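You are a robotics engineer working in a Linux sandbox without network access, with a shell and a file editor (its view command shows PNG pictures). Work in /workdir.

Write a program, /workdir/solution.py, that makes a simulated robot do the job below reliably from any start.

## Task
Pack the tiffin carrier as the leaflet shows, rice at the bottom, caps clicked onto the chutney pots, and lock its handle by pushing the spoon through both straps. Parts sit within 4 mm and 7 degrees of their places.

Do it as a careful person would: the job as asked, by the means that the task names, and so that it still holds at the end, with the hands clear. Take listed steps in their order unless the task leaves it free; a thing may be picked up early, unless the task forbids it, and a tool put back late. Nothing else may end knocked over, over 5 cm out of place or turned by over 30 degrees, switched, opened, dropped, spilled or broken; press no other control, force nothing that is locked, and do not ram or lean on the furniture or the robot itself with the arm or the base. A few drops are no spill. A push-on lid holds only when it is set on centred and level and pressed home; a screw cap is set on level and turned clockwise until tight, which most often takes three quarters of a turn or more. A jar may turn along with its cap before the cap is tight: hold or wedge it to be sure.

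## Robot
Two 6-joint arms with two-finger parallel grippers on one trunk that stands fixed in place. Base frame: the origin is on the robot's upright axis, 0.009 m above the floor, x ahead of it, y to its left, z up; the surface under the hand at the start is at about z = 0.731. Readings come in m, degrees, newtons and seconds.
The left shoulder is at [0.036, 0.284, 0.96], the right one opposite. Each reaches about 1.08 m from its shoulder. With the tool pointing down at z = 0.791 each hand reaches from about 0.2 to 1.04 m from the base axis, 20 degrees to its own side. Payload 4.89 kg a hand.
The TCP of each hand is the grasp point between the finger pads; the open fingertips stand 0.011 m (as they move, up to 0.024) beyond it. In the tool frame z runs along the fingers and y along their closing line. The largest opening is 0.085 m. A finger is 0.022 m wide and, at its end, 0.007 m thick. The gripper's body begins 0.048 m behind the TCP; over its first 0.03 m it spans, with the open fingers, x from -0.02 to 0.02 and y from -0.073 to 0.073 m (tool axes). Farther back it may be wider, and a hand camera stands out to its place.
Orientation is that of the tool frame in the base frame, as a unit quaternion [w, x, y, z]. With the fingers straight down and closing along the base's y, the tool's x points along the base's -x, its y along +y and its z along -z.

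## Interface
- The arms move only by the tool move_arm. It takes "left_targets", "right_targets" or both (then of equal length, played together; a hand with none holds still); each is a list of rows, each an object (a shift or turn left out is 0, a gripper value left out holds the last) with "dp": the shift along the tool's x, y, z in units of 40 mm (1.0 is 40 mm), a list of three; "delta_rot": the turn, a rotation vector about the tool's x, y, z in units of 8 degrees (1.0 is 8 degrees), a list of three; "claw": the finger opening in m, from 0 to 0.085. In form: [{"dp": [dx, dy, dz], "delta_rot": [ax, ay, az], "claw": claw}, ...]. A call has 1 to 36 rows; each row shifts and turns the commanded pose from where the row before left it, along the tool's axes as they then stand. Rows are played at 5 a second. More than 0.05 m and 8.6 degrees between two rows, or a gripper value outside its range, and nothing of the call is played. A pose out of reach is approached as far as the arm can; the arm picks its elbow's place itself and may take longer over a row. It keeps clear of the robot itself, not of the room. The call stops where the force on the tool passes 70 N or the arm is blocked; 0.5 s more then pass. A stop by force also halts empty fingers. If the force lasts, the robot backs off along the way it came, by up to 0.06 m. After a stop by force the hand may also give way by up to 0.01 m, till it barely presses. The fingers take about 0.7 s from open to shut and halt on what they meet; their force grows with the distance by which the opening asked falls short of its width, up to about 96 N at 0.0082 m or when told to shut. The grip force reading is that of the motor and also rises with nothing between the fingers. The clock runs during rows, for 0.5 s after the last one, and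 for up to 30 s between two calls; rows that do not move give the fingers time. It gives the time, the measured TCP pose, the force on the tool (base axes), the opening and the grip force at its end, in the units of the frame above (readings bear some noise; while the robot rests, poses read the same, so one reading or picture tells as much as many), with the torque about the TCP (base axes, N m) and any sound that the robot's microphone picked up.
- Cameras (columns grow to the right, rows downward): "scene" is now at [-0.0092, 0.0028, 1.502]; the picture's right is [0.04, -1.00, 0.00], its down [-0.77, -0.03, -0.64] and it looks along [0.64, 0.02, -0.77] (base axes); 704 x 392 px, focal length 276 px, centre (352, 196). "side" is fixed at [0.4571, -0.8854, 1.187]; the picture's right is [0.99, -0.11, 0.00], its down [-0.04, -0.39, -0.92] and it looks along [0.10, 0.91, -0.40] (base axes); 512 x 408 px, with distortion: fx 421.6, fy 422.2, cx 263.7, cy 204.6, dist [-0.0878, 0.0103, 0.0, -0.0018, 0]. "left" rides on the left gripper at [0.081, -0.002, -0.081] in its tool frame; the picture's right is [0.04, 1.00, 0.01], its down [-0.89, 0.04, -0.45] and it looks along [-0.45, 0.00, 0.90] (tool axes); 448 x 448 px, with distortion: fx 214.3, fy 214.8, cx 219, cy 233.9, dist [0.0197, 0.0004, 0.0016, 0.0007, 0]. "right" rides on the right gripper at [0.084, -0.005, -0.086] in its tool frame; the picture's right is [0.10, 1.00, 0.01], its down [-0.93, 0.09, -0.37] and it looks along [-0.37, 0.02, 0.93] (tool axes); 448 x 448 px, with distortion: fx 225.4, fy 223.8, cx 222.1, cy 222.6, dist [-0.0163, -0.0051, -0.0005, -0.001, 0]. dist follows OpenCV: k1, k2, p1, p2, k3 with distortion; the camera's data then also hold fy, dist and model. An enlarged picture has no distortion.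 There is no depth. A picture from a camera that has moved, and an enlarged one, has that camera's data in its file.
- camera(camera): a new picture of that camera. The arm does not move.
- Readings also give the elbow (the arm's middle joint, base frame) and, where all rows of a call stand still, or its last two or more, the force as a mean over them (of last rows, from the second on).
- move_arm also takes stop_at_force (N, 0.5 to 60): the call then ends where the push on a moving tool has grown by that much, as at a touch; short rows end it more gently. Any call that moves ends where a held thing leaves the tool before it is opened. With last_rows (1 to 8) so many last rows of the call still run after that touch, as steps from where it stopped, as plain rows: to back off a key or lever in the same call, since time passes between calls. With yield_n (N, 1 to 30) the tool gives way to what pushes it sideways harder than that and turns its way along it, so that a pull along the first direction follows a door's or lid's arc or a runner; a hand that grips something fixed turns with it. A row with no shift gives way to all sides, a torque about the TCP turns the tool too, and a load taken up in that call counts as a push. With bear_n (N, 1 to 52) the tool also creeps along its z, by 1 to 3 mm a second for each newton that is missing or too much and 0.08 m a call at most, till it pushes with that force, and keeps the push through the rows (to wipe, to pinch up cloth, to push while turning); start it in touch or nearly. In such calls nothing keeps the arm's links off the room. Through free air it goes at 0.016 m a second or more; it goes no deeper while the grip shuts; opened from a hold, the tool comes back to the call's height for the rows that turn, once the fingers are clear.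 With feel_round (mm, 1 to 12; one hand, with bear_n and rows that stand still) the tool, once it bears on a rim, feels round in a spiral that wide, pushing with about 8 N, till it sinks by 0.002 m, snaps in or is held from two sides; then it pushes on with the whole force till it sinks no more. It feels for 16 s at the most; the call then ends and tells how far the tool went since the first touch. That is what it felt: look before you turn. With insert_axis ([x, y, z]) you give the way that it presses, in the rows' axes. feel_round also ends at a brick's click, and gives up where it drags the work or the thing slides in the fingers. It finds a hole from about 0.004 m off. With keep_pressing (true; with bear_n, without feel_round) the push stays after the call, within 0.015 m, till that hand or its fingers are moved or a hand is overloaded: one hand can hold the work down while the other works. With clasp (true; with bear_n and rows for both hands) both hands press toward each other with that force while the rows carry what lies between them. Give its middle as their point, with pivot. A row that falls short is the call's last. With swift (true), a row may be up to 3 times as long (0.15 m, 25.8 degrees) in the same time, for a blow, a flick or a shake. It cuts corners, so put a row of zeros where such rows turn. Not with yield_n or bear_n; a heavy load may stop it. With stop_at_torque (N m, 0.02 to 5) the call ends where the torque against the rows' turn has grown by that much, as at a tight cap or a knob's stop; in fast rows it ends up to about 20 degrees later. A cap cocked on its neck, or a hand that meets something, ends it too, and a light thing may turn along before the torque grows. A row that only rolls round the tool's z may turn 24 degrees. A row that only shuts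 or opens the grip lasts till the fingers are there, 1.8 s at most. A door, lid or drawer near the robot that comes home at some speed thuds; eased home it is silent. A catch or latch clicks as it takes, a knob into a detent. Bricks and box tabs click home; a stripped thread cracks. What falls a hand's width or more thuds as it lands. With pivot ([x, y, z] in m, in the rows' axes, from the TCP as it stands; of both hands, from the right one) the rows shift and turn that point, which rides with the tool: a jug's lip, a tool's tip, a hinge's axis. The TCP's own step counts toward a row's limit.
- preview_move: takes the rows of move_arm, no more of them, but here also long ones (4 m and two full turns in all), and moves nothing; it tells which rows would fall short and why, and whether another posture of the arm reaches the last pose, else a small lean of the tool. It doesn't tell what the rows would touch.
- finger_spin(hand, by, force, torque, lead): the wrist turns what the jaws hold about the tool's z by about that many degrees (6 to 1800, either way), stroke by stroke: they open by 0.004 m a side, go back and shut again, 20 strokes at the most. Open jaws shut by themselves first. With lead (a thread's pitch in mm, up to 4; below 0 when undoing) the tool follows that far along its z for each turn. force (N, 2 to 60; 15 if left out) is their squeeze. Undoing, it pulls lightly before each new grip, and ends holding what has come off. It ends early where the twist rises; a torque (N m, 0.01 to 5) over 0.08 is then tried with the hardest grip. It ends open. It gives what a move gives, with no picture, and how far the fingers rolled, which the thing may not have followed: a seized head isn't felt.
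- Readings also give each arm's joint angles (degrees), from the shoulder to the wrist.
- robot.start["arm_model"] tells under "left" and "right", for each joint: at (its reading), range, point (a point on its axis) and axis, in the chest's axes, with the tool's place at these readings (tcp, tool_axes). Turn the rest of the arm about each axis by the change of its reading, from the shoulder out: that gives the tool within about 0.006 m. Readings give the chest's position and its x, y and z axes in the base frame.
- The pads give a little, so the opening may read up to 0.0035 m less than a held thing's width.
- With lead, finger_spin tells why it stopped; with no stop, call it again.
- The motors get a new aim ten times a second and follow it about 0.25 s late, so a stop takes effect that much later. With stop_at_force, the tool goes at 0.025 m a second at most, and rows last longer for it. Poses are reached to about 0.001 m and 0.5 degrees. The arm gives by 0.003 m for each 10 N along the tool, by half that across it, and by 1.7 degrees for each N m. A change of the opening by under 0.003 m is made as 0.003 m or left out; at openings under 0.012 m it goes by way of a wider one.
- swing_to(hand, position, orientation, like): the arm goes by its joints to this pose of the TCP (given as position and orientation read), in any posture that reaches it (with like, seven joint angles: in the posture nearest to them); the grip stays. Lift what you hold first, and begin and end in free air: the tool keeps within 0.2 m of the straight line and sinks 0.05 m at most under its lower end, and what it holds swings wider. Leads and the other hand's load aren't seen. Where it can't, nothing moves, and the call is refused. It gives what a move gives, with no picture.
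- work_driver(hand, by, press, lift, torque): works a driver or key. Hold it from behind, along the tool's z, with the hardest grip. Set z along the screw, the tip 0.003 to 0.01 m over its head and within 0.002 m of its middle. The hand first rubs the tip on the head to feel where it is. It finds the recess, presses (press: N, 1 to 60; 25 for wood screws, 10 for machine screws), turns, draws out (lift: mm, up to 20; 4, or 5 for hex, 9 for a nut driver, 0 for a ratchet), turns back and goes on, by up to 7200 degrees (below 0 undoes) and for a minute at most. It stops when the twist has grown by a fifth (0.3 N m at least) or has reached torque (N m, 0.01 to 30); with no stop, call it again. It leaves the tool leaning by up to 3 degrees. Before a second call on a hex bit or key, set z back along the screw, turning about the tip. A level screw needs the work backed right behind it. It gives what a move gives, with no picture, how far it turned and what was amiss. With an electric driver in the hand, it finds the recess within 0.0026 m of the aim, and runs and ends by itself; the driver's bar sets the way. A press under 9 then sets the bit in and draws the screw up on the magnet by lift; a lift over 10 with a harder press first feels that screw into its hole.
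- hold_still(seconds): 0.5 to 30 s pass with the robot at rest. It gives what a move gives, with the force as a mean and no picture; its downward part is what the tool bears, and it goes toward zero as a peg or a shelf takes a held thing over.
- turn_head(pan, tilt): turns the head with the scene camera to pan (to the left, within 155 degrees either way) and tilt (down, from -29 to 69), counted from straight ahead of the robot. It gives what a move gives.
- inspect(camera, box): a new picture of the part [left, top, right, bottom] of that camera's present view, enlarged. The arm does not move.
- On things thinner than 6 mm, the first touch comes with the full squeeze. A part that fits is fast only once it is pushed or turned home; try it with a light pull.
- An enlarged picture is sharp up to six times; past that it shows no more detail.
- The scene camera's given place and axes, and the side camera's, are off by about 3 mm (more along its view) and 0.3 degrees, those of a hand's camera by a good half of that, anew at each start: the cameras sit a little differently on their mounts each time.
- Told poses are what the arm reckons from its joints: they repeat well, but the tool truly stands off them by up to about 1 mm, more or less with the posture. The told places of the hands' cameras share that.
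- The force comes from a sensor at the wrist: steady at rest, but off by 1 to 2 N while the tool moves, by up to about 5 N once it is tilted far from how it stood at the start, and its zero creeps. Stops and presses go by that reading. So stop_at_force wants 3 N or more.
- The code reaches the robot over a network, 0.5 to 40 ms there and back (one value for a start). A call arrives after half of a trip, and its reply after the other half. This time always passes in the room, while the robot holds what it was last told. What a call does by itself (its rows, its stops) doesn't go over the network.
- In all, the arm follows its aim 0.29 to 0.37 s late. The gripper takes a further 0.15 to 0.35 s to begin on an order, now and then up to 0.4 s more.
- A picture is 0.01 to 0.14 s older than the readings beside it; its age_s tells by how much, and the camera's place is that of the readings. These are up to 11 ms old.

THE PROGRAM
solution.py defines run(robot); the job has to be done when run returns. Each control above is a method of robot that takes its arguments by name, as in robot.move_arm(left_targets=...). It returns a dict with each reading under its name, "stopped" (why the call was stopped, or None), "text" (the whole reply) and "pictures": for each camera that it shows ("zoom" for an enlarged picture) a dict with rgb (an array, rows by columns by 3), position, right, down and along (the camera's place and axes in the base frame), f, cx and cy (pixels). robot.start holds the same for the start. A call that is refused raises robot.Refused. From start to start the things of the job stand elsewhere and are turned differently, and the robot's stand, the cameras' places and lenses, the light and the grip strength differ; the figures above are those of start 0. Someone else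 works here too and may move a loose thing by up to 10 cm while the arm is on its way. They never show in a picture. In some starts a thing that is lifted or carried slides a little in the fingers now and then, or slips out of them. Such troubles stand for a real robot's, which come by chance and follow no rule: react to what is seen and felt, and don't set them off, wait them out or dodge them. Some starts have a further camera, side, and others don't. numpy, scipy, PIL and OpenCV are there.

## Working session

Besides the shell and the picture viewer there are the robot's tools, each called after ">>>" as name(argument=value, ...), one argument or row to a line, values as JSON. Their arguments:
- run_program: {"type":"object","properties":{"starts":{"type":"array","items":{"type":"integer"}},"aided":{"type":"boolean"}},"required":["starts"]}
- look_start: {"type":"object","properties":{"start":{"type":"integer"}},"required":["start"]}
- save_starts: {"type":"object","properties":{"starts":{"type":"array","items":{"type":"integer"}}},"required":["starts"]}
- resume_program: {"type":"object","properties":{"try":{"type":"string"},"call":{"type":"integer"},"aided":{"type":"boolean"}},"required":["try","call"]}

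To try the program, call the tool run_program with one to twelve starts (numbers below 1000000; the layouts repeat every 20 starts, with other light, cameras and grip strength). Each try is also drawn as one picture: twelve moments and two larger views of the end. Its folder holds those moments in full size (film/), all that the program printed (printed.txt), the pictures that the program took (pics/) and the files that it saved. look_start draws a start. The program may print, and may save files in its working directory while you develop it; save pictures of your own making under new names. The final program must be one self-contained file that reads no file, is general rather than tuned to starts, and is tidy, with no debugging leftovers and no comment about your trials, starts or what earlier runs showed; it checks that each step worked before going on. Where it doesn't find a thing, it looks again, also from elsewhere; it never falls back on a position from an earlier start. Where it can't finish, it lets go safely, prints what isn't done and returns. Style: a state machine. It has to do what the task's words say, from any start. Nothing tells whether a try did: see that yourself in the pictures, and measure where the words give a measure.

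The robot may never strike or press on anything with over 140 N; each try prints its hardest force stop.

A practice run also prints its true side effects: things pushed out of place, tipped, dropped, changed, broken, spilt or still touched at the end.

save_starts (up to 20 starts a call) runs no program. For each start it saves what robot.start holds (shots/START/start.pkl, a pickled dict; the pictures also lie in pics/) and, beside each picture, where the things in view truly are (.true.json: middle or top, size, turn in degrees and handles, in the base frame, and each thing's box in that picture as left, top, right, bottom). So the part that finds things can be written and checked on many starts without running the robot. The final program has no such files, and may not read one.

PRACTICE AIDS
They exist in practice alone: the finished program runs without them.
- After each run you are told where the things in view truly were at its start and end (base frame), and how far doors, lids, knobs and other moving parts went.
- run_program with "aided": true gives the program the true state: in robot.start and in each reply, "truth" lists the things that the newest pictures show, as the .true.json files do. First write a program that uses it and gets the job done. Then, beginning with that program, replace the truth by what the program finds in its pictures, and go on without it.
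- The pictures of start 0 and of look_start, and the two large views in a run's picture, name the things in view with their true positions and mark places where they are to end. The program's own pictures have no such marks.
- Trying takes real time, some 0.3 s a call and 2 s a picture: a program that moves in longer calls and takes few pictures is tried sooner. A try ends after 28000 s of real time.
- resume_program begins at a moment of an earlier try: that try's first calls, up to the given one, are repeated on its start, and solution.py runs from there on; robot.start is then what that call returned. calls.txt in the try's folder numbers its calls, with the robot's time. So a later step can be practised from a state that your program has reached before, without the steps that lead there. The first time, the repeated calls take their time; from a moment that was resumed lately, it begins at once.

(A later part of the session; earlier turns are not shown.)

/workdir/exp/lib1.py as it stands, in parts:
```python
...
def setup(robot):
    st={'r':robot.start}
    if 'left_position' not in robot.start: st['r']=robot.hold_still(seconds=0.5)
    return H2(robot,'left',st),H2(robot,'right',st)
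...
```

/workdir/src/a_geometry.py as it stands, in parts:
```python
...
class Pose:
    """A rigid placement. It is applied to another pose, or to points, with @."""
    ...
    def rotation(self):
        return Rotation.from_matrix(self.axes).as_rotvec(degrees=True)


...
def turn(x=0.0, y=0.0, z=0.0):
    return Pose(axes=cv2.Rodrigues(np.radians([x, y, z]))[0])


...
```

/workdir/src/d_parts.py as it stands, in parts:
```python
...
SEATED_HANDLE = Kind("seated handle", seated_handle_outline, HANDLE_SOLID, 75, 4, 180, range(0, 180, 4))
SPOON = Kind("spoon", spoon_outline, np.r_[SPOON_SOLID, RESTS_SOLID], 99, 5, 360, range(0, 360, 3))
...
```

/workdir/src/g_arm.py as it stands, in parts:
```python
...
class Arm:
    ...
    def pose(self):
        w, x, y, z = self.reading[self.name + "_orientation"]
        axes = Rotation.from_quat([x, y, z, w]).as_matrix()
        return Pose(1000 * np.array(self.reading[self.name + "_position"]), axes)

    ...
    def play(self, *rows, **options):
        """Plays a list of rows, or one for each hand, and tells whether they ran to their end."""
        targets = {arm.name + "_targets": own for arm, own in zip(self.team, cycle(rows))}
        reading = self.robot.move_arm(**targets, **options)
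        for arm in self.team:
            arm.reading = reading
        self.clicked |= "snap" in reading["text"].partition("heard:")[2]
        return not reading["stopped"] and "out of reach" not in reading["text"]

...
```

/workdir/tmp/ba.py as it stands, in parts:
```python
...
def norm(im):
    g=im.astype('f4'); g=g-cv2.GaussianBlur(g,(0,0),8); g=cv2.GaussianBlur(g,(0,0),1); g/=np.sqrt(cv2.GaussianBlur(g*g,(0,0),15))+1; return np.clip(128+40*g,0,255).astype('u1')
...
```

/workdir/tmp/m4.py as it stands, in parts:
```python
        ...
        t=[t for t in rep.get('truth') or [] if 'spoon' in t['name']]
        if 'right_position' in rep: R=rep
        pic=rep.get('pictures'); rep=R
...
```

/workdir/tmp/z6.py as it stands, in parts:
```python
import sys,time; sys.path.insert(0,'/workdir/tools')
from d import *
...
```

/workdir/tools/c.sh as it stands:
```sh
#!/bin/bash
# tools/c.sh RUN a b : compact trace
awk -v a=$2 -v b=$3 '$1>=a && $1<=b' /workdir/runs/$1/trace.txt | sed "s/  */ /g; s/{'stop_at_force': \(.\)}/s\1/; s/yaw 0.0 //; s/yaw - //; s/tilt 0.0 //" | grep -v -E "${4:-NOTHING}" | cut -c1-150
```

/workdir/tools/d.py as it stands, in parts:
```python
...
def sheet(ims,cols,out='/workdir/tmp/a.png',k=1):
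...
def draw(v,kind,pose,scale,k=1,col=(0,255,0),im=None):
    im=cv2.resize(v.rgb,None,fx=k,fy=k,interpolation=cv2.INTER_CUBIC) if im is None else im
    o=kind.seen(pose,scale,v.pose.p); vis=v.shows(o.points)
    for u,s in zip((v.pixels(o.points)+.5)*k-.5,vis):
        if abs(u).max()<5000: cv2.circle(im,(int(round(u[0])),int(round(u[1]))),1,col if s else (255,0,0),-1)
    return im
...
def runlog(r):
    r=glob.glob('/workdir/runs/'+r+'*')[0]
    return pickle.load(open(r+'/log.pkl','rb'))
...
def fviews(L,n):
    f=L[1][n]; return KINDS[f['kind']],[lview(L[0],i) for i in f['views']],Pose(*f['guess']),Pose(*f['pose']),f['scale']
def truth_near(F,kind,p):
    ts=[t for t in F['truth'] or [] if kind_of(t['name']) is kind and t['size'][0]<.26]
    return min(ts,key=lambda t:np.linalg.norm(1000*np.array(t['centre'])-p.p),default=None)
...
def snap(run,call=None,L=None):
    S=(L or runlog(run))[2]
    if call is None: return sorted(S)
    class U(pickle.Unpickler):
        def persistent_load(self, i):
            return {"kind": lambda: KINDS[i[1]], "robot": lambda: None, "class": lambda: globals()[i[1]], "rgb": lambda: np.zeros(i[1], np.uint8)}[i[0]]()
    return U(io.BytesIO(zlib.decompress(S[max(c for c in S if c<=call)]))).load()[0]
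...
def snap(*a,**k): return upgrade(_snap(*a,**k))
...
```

```bash
cd /workdir && cat > tmp/z7.py <<'E'
import sys; sys.path.insert(0,'/workdir/tools')
from d import *
L=runlog('041_start104'); ims=[]
print([t for t in L[1][7]['truth'] if 'handle' in t['name'] or 'lid' in t['name']])
for n in (14,21):
    kind,vs,g,p,s=fviews(L,n); im=draw(vs[0],kind,p,s,1.6); ims.append(draw(vs[0],SEATED_HANDLE,Pose(*L[1][n]['handle']),s,1.6,(255,0,255),im)[100:520])
sheet(ims,1)
for i in list(range(9,24)):
    n,kw,q=L[0][i]
    if n=='move_arm': print(i,[ (k[0],len(v)) for k,v in kw.items() if 'targ' in k],q['left_position'],q['left_orientation'],q['text'][:60].replace('\n',' '))
for i,(n,kw,q) in enumerate(L[0]):
    if n=='move_arm' and max(np.abs(q['right_force']))>4: print(i,q['right_position'],q['right_force'],q['stopped'] and q['stopped'][:60])
E
python tmp/z7.py | cut -c1-420; tools/c.sh 041_start104 45 45 | cut -c1-120;  tools/c.sh 041_start104 160 285 "remeasure|claw|measure_spoon|rel tip|s3" | cut -c1-145 | head -50
```

```text
[{'name': 'tiffin lid', 'centre': [0.697, 0.002, 0.9], 'size': [0.131, 0.131, 0.018], 'yaw': -148.0, 'tilt': 1, 'foot_top_z': [0.888, 0.911]}, {'name': 'tiffin carrier handle', 'centre': [0.696, 0.003, 0.937], 'size': [0.151, 0.028, 0.057], 'yaw': 84.0, 'tilt': 1, 'foot_top_z': [0.907, 0.967]}]
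9 [('l', 12)] [0.4939, 0.0109, 0.8286] [0.05, 0.712, 0.7, -0.016] time_s: 1079.0 left_position: [0.4939, 0.0109, 0.8286] left_
10 [('l', 4)] [0.4832, 0.0298, 0.825] [0.052, 0.712, 0.7, -0.017] time_s: 1080.5 left_position: [0.4832, 0.0298, 0.825] left_o
12 [('l', 3)] [0.4848, 0.0283, 0.8159] [0.007, 0.723, 0.691, -0.005] time_s: 1081.9 left_position: [0.4848, 0.0283, 0.8159] left_
13 [('l', 18)] [0.487, 0.0245, 0.778] [0.007, 0.723, 0.691, -0.005] time_s: 1086.2 left_position: [0.487, 0.0245, 0.778] left_or
14 [('l', 3)] [0.487, 0.0245, 0.7782] [0.007, 0.722, 0.691, -0.005] time_s: 1087.9 left_position: [0.487, 0.0245, 0.7782] left_o
15 [('l', 12)] [0.4807, 0.0349, 0.8263] [0.007, 0.722, 0.691, -0.005] time_s: 1091.0 left_position: [0.4807, 0.0349, 0.8263] left_
17 [('l', 10)] [0.4693, 0.0547, 1.0223] [0.007, 0.723, 0.691, -0.004] time_s: 1093.8 left_position: [0.4693, 0.0547, 1.0223] left_
18 [('l', 3)] [0.4836, 0.0311, 1.0279] [0.007, 0.723, 0.691, -0.004] time_s: 1095.1 left_position: [0.4836, 0.0311, 1.0279] left_
19 [('l', 9)] [0.5038, 0.0814, 1.1654] [0.002, 0.498, 0.867, 0.003] time_s: 1097.7 left_position: [0.5038, 0.0814, 1.1654] left_
20 [('l', 2)] [0.513, 0.0661, 1.1674] [0.002, 0.499, 0.866, 0.003] time_s: 1098.8 left_position: [0.513, 0.0661, 1.1674] left_o
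21 [('l', 12)] [0.5372, 0.0254, 1.0906] [0.189, 0.487, 0.846, -0.108] time_s: 1102.0 left_position: [0.5372, 0.0254, 1.0906] left_
22 [('l', 3)] [0.5314, 0.032, 1.0825] [0.189, 0.487, 0.846, -0.108] time_s: 1103.3 left_position: [0.5314, 0.032, 1.0825] left_o
78 [0.6774, -0.1581, 0.9331] [-0.2, 1.8, -4.1] stopped in row 15 (right hand): the force on the tool change
79 [0.6769, -0.1631, 0.9331] [0.3, 1.4, -4.5] None
82 [0.68, -0.1361, 0.9318] [0.1, 1.7, -4.1] stopped in row 10 (right hand): the force on the tool change
86 [0.6802, -0.1306, 0.9315] [-0.2, -0.6, -4.4] None
92 [0.6813, -0.1277, 0.9315] [1.1, 3.5, -6.7] None
93 [0.6818, -0.1241, 0.9319] [0.0, 0.4, -6.7] stopped in row 9 (right hand): the force on the tool changed
94 [0.6807, -0.1275, 0.9316] [1.3, 4.4, -7.0] None
96 [0.6819, -0.1297, 0.9317] [0.8, 3.6, -7.6] None
97 [0.682, -0.126, 0.9323] [0.0, -0.9, -5.7] stopped in row 10 (right hand): the force on the tool change
98 [0.6812, -0.13, 0.9317] [1.3, 4.2, -8.0] None
263 [0.6762, -0.1602, 0.9342] [0.6, 2.3, -4.5] stopped in row 8 (right hand): the force on the tool changed
264 [0.6758, -0.1652, 0.9343] [-0.1, 1.9, -4.1] None
266 [0.6765, -0.1642, 0.9342] [-0.8, -0.3, -5.3] None
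267 [0.6794, -0.1326, 0.9351] [0.4, -1.6, -6.0] None
269 [0.6801, -0.1311, 0.9346] [-0.6, -1.4, -4.4] None
270 [0.6814, -0.12, 0.9349] [-0.5, -1.4, -6.0] stopped in row 20 (right hand): the force on the tool change
271 [0.6808, -0.1231, 0.9329] [-0.3, 4.4, -9.2] None
273 [0.6852, -0.1172, 0.9352] [-1.9, -4.4, -3.0] None
274 [0.6855, -0.1153, 0.9349] [-2.0, -11.7, 3.1] None
275 [0.686, -0.116, 0.9361] [-1.5, -4.2, -4.5] stopped in row 5 (right hand): the force on the tool changed
276 [0.6853, -0.1187, 0.9338] [-0.4, 3.0, -9.7] None
278 [0.6871, -0.113, 0.9374] [-2.3, -10.4, 1.4] None
279 [0.6869, -0.1112, 0.9362] [-2.9, -16.3, 9.5] None
280 [0.6859, -0.1056, 0.9296] [-0.9, -13.3, 5.5] None
281 [0.6864, -0.1071, 0.9318] [-2.0, -6.5, -2.2] stopped in row 6 (right hand): the force on the tool changed
348 [0.6832, -0.1572, 0.9336] [1.1, 2.4, -4.5] stopped in row 11 (right hand): the force on the tool change
352 [0.6855, -0.1301, 0.9317] [-0.4, -1.0, -4.1] None
354 [0.6857, -0.131, 0.9299] [-0.1, 1.5, -4.5] None
355 [0.6864, -0.1175, 0.9306] [-0.1, 0.2, -5.1] stopped in row 22 (right hand): the force on the tool change
358 [0.6852, -0.1239, 0.9293] [0.7, 2.0, -4.7] None
390 [0.686, -0.1193, 0.9294] [0.4, 1.4, -4.1] None
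391 [0.6866, -0.1084, 0.9295] [0.5, 0.7, -5.5] stopped in row 18 (right hand): the force on the tool change
403 [0.6874, -0.1118, 0.9296] [-0.1, 0.4, -4.7] stopped in row 13 (right hand): the force on the tool change
404 [0.6871, -0.1172, 0.9298] [-0.4, 1.3, -4.1] None
406 [0.6858, -0.1182, 0.9295] [0.3, 1.5, -6.2] None
407 [0.6869, -0.1074, 0.9293] [0.7, 0.7, -5.9] stopped in row 18 (right hand): the force on the tool change
408 [0.6856, -0.113, 0.9292] [0.4, 1.4, -4.1] None
411 [0.6869, -0.1096, 0.9301] [0.5, -0.6, -4.1] stopped in row 10 (right hand): the force on the tool change
414 [0.6854, -0.1212, 0.921] [-0.1, 1.6, 5.3] None
422 [0.6842, -0.1367, 0.919] [-0.3, 1.2, 4.4] None
 45 #8 remeasure spoon q 0.70 [ 675.5 -185.7 905.9] d [-0.1 -1.2 -2.3] yaw -96.1 tilt 1.6 | err [ 0.5 -0.8 -6.1] yaw -0.
 45 #9 remeasure spoon q 0.70 [ 675.5 -185.7 905.9] d [-0.1 -1.2 -0.8] yaw -96.1 tilt 1.6 | err [ 0.5 -0.8 -6.1] yaw -0.
 45 #10 remeasure spoon q 0.70 [ 675.5 -185.7 905.9] d [-0.1 -1.2 -1.3] yaw -96.1 tilt 1.6 | err [ 0.5 -0.8 -6.1] yaw -0
 45 #11 remeasure spoon q 0.70 [ 675.5 -185.7 905.9] d [-0.1 -1.2 -1.8] yaw -96.1 tilt 1.6 | err [ 0.5 -0.8 -6.1] yaw -0
 45 #12 remeasure spoon q 0.70 [ 675.5 -185.7 905.9] d [-0.1 -1.2 0.2] yaw -96.1 tilt 1.6 | err [ 0.5 -0.8 -6.1] yaw -0.
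 45 #13 remeasure spoon q 0.34 [ 675.4 -186.8 899.9] d [-0.2 -2. -0. ] yaw -96.0 tilt 4.5 | err [ 0.4 -1.6 -12.1] yaw -0
 45 #14 measure_spoon spoon q 0.70 [ 675.5 -185.7 905.9] d [-0.1 -1.2 -6.3] yaw -96.1 tilt 1.6 | err [ 0.5 -0.8 -6.1] ya
 45 rel tip [-84.6 0.3 -0.2] neck [-241.5 0.4 -4.5]
 163 #220 look spoon q 0.82 [506.8 33.7 762.7] d [ 1.4 8.4 -1.6] yaw -96.6 | err [-0.2 0.7 -1.3] yaw 0.4 tilt* 0
 163 PLAN spoon 
 163 cost 0.23 [496.4 -57. 779.1] yaw -97 pitch 52.0 roll 0.0 way [ 0. 0. 45.] cpu 0.1
 163 TAKE spoon right
 166 #221 take spoon q 0.88 [507.2 32.3 763.9] d [ 0.4 -1.4 1.2] yaw -96.4 | err [ 0.2 -0.7 -0.1] yaw 0.6 tilt* 0
 168 r s4 [496. -57.6 780.4] F [0.9, 0.7, 0.7] w 39.6 g 0.1 
 171 r s5 [495.9 -56.8 823.9] F [0.1, 0.3, -0.7] w 28.0 g 79.6 
 172 #222 measure_load spoon q 0.89 [506.9 34.7 807.1] d [ 1. 1.3 -0.1] yaw -96.8 tilt 0.2 | err [-0.1 0.7 0.1] yaw 0.2 tilt* 0
 173 r [495.3 -60.6 980.8] F [0.9, 0.2, -0.3] w 0.0 g 64.4 stopped in row 7 (right hand): the held thing left the tool; the commanded pose is now
 173 !! TROUBLE it slipped
 173 RECOVER spoon 
 174 #223 measure_load spoon q 0.13 [505.2 31.2 964.1] d [-1.1 0.2 0.1] yaw -96.4 tilt 0.2 | err [ 9.2 46.2 200.1] yaw -0.4 tilt* 7
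 175 r [495.3 -60.6 980.8] F [0.9, 0.4, -0.5] w 0.0 g 63.8 
 177 LOOK spoon right
 181 #225 look spoon q 0.92 [495. -14.2 764. ] d [ 3. -2.1 9.6] yaw -95.5 tilt 6.9 | err [-1.1 0.4 -0. ] yaw 0.5 tilt* 7
 181 !! TROUBLE it isn't where it was last seen
 181 RECOVER spoon 
 181 LOOK spoon right
 185 #227 look laddu q 0.73 [617.3 -62.6 751.6] d [ 0.1 0.1 -0.8] | err [ 0.3 0.4 -0.9] tilt* 0
 185 #229 look idli q 0.31 [586.1 -85. 762.3] d [-1. 5.8 7.9] | err [ 77.1 -437. 9.3] tilt* 0
 185 #231 look spoon q 0.92 [494.9 -13.8 764.1] d [-0.1 0.4 0.1] yaw -95.6 tilt 6.8 | err [-1.2 0.8 0. ] yaw 0.4 tilt* 7
 185 PLAN spoon 
 186 cost 0.19 [496. -1.9 794.3] yaw -96 pitch 6.8 roll 0.1 way [ 0. 0. 45.] cpu 0.3
 186 TAKE spoon left
 192 #232 take FLAT_SPOON q 0.93 [496.1 -14.4 764.3] d [ 1.2 -0.5 0.2] yaw -95.5 tilt 6.8 | err [0. 0.3 0.3] yaw 0.5 tilt* 7
 194 l s4 [500. -6.6 792.3] F [-0.3, 0.3, 1.9] w 19.2 g 0.0 TOUCH 
 196 l s5 [493.1 2.8 838.3] F [-0.8, -0.1, 0.5] w 8.4 g 56.2 
 197 #233 measure_load FLAT_SPOON q 0.96 [492.5 -5.6 810. ] d [-0. -0.9 -0.1] yaw -95.8 tilt 6.7 | err [ 0.5 0. -0.1] yaw 0.2 tilt* 7
 199 HAND_OVER spoon 
 204 #234 measure_load FLAT_SPOON q 0.91 [ 542.7 13.3 1062.8] d [ 0.1 0.3 -0.1] yaw -60.1 tilt 25.1 | err [0.1 0.4 0.5] yaw -0.1 tilt* 25
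 208 r s4 [ 580.4 -51.9 1116.5] F [-0.4, -0.1, 1.0] w 40.0 g 0.0 
 218 #235 measure_load spoon q 0.90 [ 579.8 -49.7 1117.1] d [-0.2 -0.5 0.6] yaw -60.3 tilt 52.0 | err [-0.3 0.4 0.9] yaw -0.3 tilt* 52
 218 AIM spoon 
 223 #236 measure_load spoon q 0.88 [ 614.5 -67.1 1015.7] d [-0.1 0.3 0.2] yaw -95.9 tilt 0.1 | err [-0.5 -1.1 0.7] yaw 0.1 tilt* 0
 223 cost 0.12 [ 682.8 -106.6 930.1] yaw -96 pitch 52.0 roll 0.1 way [ -18.7 -170. 0. ] cpu 0.3
 223 THREAD spoon 
```

View /workdir/tmp/a.png

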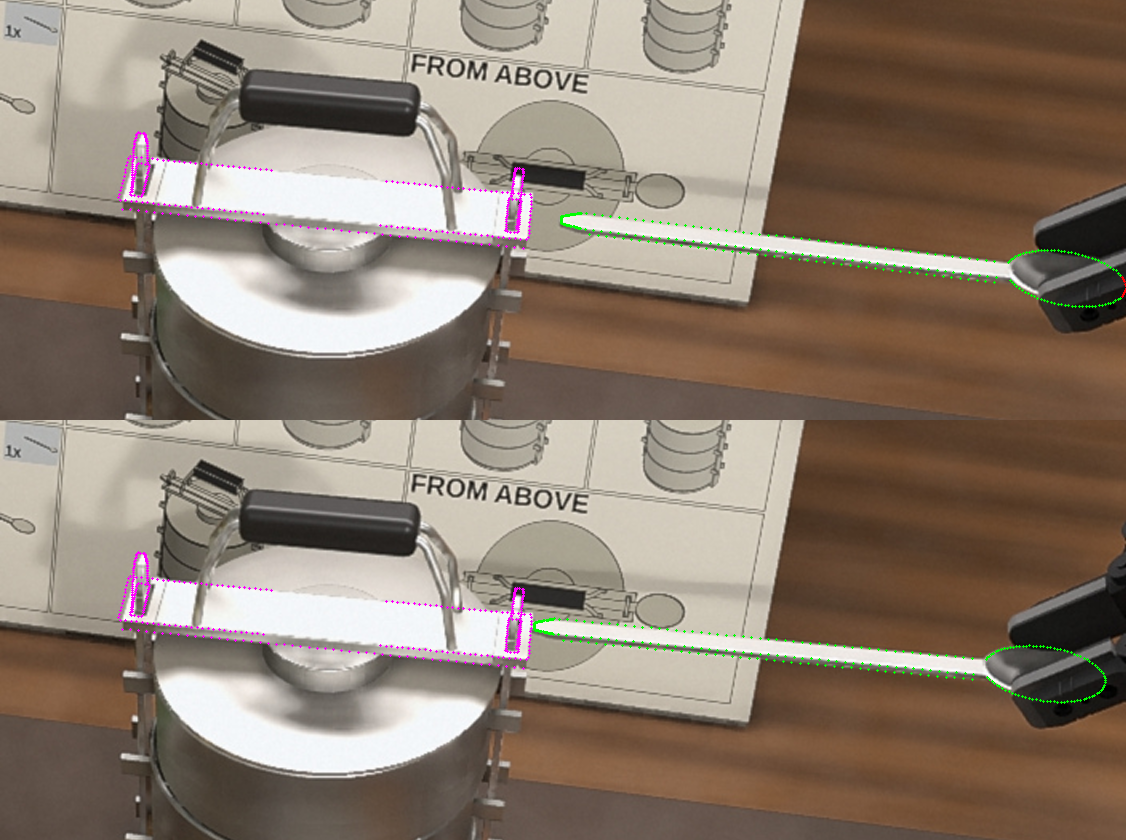

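```bash
cd /workdir; cat > tmp/z8.py <<'E'
import sys; sys.path.insert(0,'/workdir/tools')
from d import *
D=[]
for r in sorted(glob.glob('/workdir/runs/03[2459]_*')+glob.glob('/workdir/runs/04[01]_*')):
    r=r[14:]; L=runlog(r); bad=[]
    for c in sorted(L[2]):
        P=snap(r,c,L)
        for a in P.arms:
            e=np.linalg.norm(Pose(axes=a.row_axes.T@a.pose.axes).rotation)
            if e>1.2: bad.append((c,a.name[0],round(float(e),1)))
    if bad: print(r,'AXES',bad[0],len(bad))
    ms=[n for n,F in enumerate(L[1]) if F['who']=='measure_spoon']; es=[]
    for n in ms[:4]:
        F=L[1][n]; t=truth_near(F,SPOON,Pose(*F['pose']))
        if not t: continue
        i=F['views'][0][0]; es.append(round(float((Pose(*F['pose'])@(0,0,500*t['size'][2]))[2]-1000*t['centre'][2]),1))
        D.append(dict(run=r,n=n,pic=L[0][i][2]['pictures']['zoom'],F=F,t=t))
    if ms: print(r[:3],r[9:],len(ms),es,end=' | ')
pickle.dump(D,open('/workdir/tmp/z8.pkl','wb'))
E
python tmp/z8.py
```

```text
032 40 4 [0.3, 0.3, -0.1, 1.1] | 032 41 4 [1.8, 1.3, 1.1, 1.5] | 032 45 5 [-1.7, -1.3, 0.3, 0.3] | 032 46 4 [-1.0, -0.2, -1.0, -0.4] | 032_start47 AXES (596, 'r', 1.2) 2
032 47 5 [0.4, 0.4, 0.3, 0.5] | 032 48 7 [-1.7, -1.3, -0.9, -7.3] | 032 49 7 [0.3, 0.5, 1.1, 9.9] | 032 63 4 [1.0, 1.1, 2.3, 2.2] | 032 64 4 [-0.1, 0.1, 0.5, 1.7] | 032 69 4 [0.6, 0.7, 0.7, 0.5] | 034 60 5 [0.0, 0.8, 0.7, 1.0] | 034_start61 AXES (135, 'r', 2.0) 127
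034 61 5 [-0.8, -0.2, -0.8, 0.0] | 034_start65 AXES (77, 'l', 1.4) 161
034 65 7 [-0.1, 0.8, -1.5, -0.8] | 034_start66 AXES (118, 'r', 1.4) 1
034 66 5 [0.6, 0.5, 0.9, 0.5] | 034 67 4 [-0.7, -0.2, 0.3, -0.1] | 034 68 30 [7.1, 3.6, 5.6, 13.4] | 034 80 5 [1.9, 1.9, 1.1, 1.4] | 034 82 4 [1.1, 0.5, 1.3, 1.3] | 034 83 6 [2.5, 1.8, 2.6, 2.3] | 034 84 4 [-1.0, -0.4, 0.3, -0.2] | 034 86 5 [-0.4, 0.4, 0.2, 0.2] | 034 89 5 [0.7, 0.0, 1.4, 1.1] | 035 100 7 [-0.5, -0.8, 2.6, 3.3] | 035_start103 AXES (187, 'l', 1.7) 64
035_start104 AXES (167, 'l', 1.4) 55
035 105 4 [-0.8, -0.3, 0.0, -0.2] | 035_start106 AXES (118, 'l', 1.4) 69
035 106 5 [-0.5, -0.2, 0.4, 1.3] | 035_start107 AXES (114, 'r', 1.3) 42
040 62 5 [-1.4, -1.0, -0.9, 0.1] | 041_start104 AXES (0, 'l', 6.6) 30
041 104 75 [-6.1, -6.0, -5.6, -5.7] | 
```

```bash
cd /workdir; cat > tmp/z9.py <<'E'
import sys; sys.path.insert(0,'/workdir/tools')
from d import *
run,h,a,b=sys.argv[1],sys.argv[2],int(sys.argv[3]),int(sys.argv[4])
L=runlog(run); c=max(k for k in L[2] if k<=a); P=snap(run,c,L); arm=[x for x in P.arms if x.name==h][0]; C=arm.row_axes
for i in range(c+1,b+1):
    n,kw,q=L[0][i]
    if h+'_targets' not in kw: continue
    for row in kw[h+'_targets']: C=C@turn(*8*np.array(row.get('delta_rot',(0,0,0)))).axes
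    arm.reading=q
    print(i,len(kw[h+'_targets']),'claw' in row or 'dp' not in row,Pose(axes=C.T@arm.pose.axes).rotation.round(1),q[h+'_force'],q[h+'_torque'],(q['stopped'] or '')[:32],(q['stopped'] or '')[-60:])
E
python tmp/z9.py 034_start65 left 60 77; echo; python tmp/z9.py 034_start61 right 125 135; echo;  python tmp/z9.py 035_start104 left 150 172 | cut -c1-150
```

```text
62 13 True [-0.   0.  -0.1] [-0.2, 0.0, -0.2] [0.06, -0.02, -0.06]  
63 6 False [ 0.1  0.  -0. ] [-0.6, -0.1, -0.4] [0.03, -0.04, -0.05]  
64 2 True [ 0.1  0.  -0. ] [-0.9, 0.0, -0.9] [0.01, -0.04, -0.03]  
65 11 False [ 0.1  0.  -0. ] [-0.2, -0.1, -0.1] [0.05, -0.04, -0.07]  
67 4 False [0.  0.  0.2] [-0.6, -0.1, -0.1] [0.07, -0.1, -0.05]  
68 15 False [0.  0.  0.2] [-0.1, -0.2, -0.7] [0.08, 0.01, -0.07]  
69 3 True [-0.5 -0.  -0.1] [-2.1, -1.3, 0.5] [0.43, 0.16, -0.14]  
70 11 False [-0.4 -0.1 -0. ] [-0.6, -0.9, -5.7] [0.19, 0.02, -0.17]  
72 8 False [-0.5 -0.1 -0.1] [-1.2, -0.2, -4.8] [0.25, 0.02, -0.22]  
73 20 False [-0.3  0.2 -0.1] [-2.9, 0.6, -6.3] [-0.02, 0.39, -0.16]  
75 9 False [ 0.4  0.1 -1.4] [-1.8, -0.1, -8.8] [-0.08, 0.59, 0.52]  

121 7 False [ 0.3 -0.5 -0.8] [3.0, -3.3, -3.4] [-0.09, -0.33, 0.41]  
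122 4 False [ 0.3 -0.5 -0.8] [4.1, -3.1, -3.0] [-0.07, -0.35, 0.32]  
123 3 False [ 0.3 -0.7 -1.2] [3.5, -6.4, -3.9] [0.31, -0.49, 0.59]  
125 2 False [ 0.5 -0.9 -1.3] [5.1, -4.6, -3.6] [0.16, -0.46, 0.45]  
126 36 False [ 0.4 -0.8 -1.2] [5.3, -4.7, -2.8] [0.15, -0.42, 0.42]  
127 36 False [ 0.4 -0.8 -1.3] [4.4, -5.5, -3.9] [0.22, -0.47, 0.44]  
128 34 False [ 1.  -1.  -1.9] [0.5, -2.5, -2.4] [-0.1, -0.18, 0.15] stopped in row 31 (left hand): t ose now lies on the row's line, as far along as the tool got
129 3 True [ 0.7 -0.9 -1.5] [1.2, -0.8, 0.6] [0.02, 0.18, 0.08]  
130 15 False [ 0.5 -0.6 -1.4] [1.1, -0.6, 0.5] [0.0, 0.18, 0.06]  
131 2 False [ 0.3 -0.6 -1.3] [1.5, -0.8, 0.7] [0.03, 0.2, 0.07]  
132 2 False [ 0.3 -0.6 -1.3] [1.1, -0.9, 0.6] [0.04, 0.16, 0.06]  
133 6 False [ 0.3 -0.6 -1.3] [1.3, -0.7, 1.1] [-0.03, 0.18, 0.1]  
134 18 False [-1.  -1.5 -0.7] [0.4, -0.3, 0.0] [0.02, 0.03, 0.0]  
135 2 False [-1.  -1.5 -0.9] [0.0, -0.5, 0.1] [0.04, -0.04, -0.01]  

151 10 True [-0. -0. -0.] [-0.7, -0.7, 2.4] [0.11, 0.03, 0.1]  
153 6 False [0.  0.1 0.1] [-1.1, -0.4, 2.6] [0.08, 0.03, 0.07]  
154 2 True [-0. -0. -0.] [-1.1, -0.7, 2.6] [0.13, 0.03, 0.1]  
155 10 False [-0.  -0.2  0. ] [-1.0, -0.4, 1.8] [0.11, -0.03, 0.08]  
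157 4 False [-0.1  0.3  0. ] [-0.3, -0.6, 2.1] [0.14, 0.07, 0.07]  
158 15 False [-0.1  0.3  0. ] [-0.7, -0.4, 1.6] [0.1, -0.03, 0.08]  
159 3 True [-0.6  0.3  0.8] [-2.3, -0.4, 1.9] [0.49, -0.24, -0.13]  
160 11 False [-0.2  0.3  0.7] [-1.2, -1.6, -2.4] [0.61, -0.05, -0.07]  
162 8 False [-0.2  0.5  0.9] [-0.9, -1.7, -2.5] [0.63, 0.12, 0.02]  
163 25 False [-0.1 -0.9  0.4] [1.3, 0.5, 0.7] [0.41, -0.25, -0.54]  
165 7 False [-0.1 -1.3  0.5] [3.3, 0.1, 0.0] [0.09, -0.3, -0.43]  
168 4 False [-0.1 -1.1  0.6] [2.9, 0.3, -0.1] [0.1, -0.41, -0.39]  
169 4 False [-0.1 -0.9  0.5] [2.7, 0.8, -0.9] [0.07, -0.36, -0.42]  
170 3 False [-0.1 -1.8  0.8] [4.1, 2.5, 2.0] [-0.31, -0.3, -0.65]  
172 2 False [-0.1 -1.8  0.8] [4.1, 2.5, 2.2] [-0.29, -0.32, -0.64]  
```

```bash
cd /workdir && ls && wc -l src/*.py
```

```text
dev
exp
pics
runs
shots
solution.py
src
start0
tmp
tools
  106 src/a_geometry.py
   50 src/b_gripper.py
   60 src/c_view.py
  263 src/d_parts.py
  284 src/e_sight.py
  121 src/f_bench.py
  255 src/g_arm.py
  288 src/h_plan.py
  598 src/i_job.py
 2025 total
```

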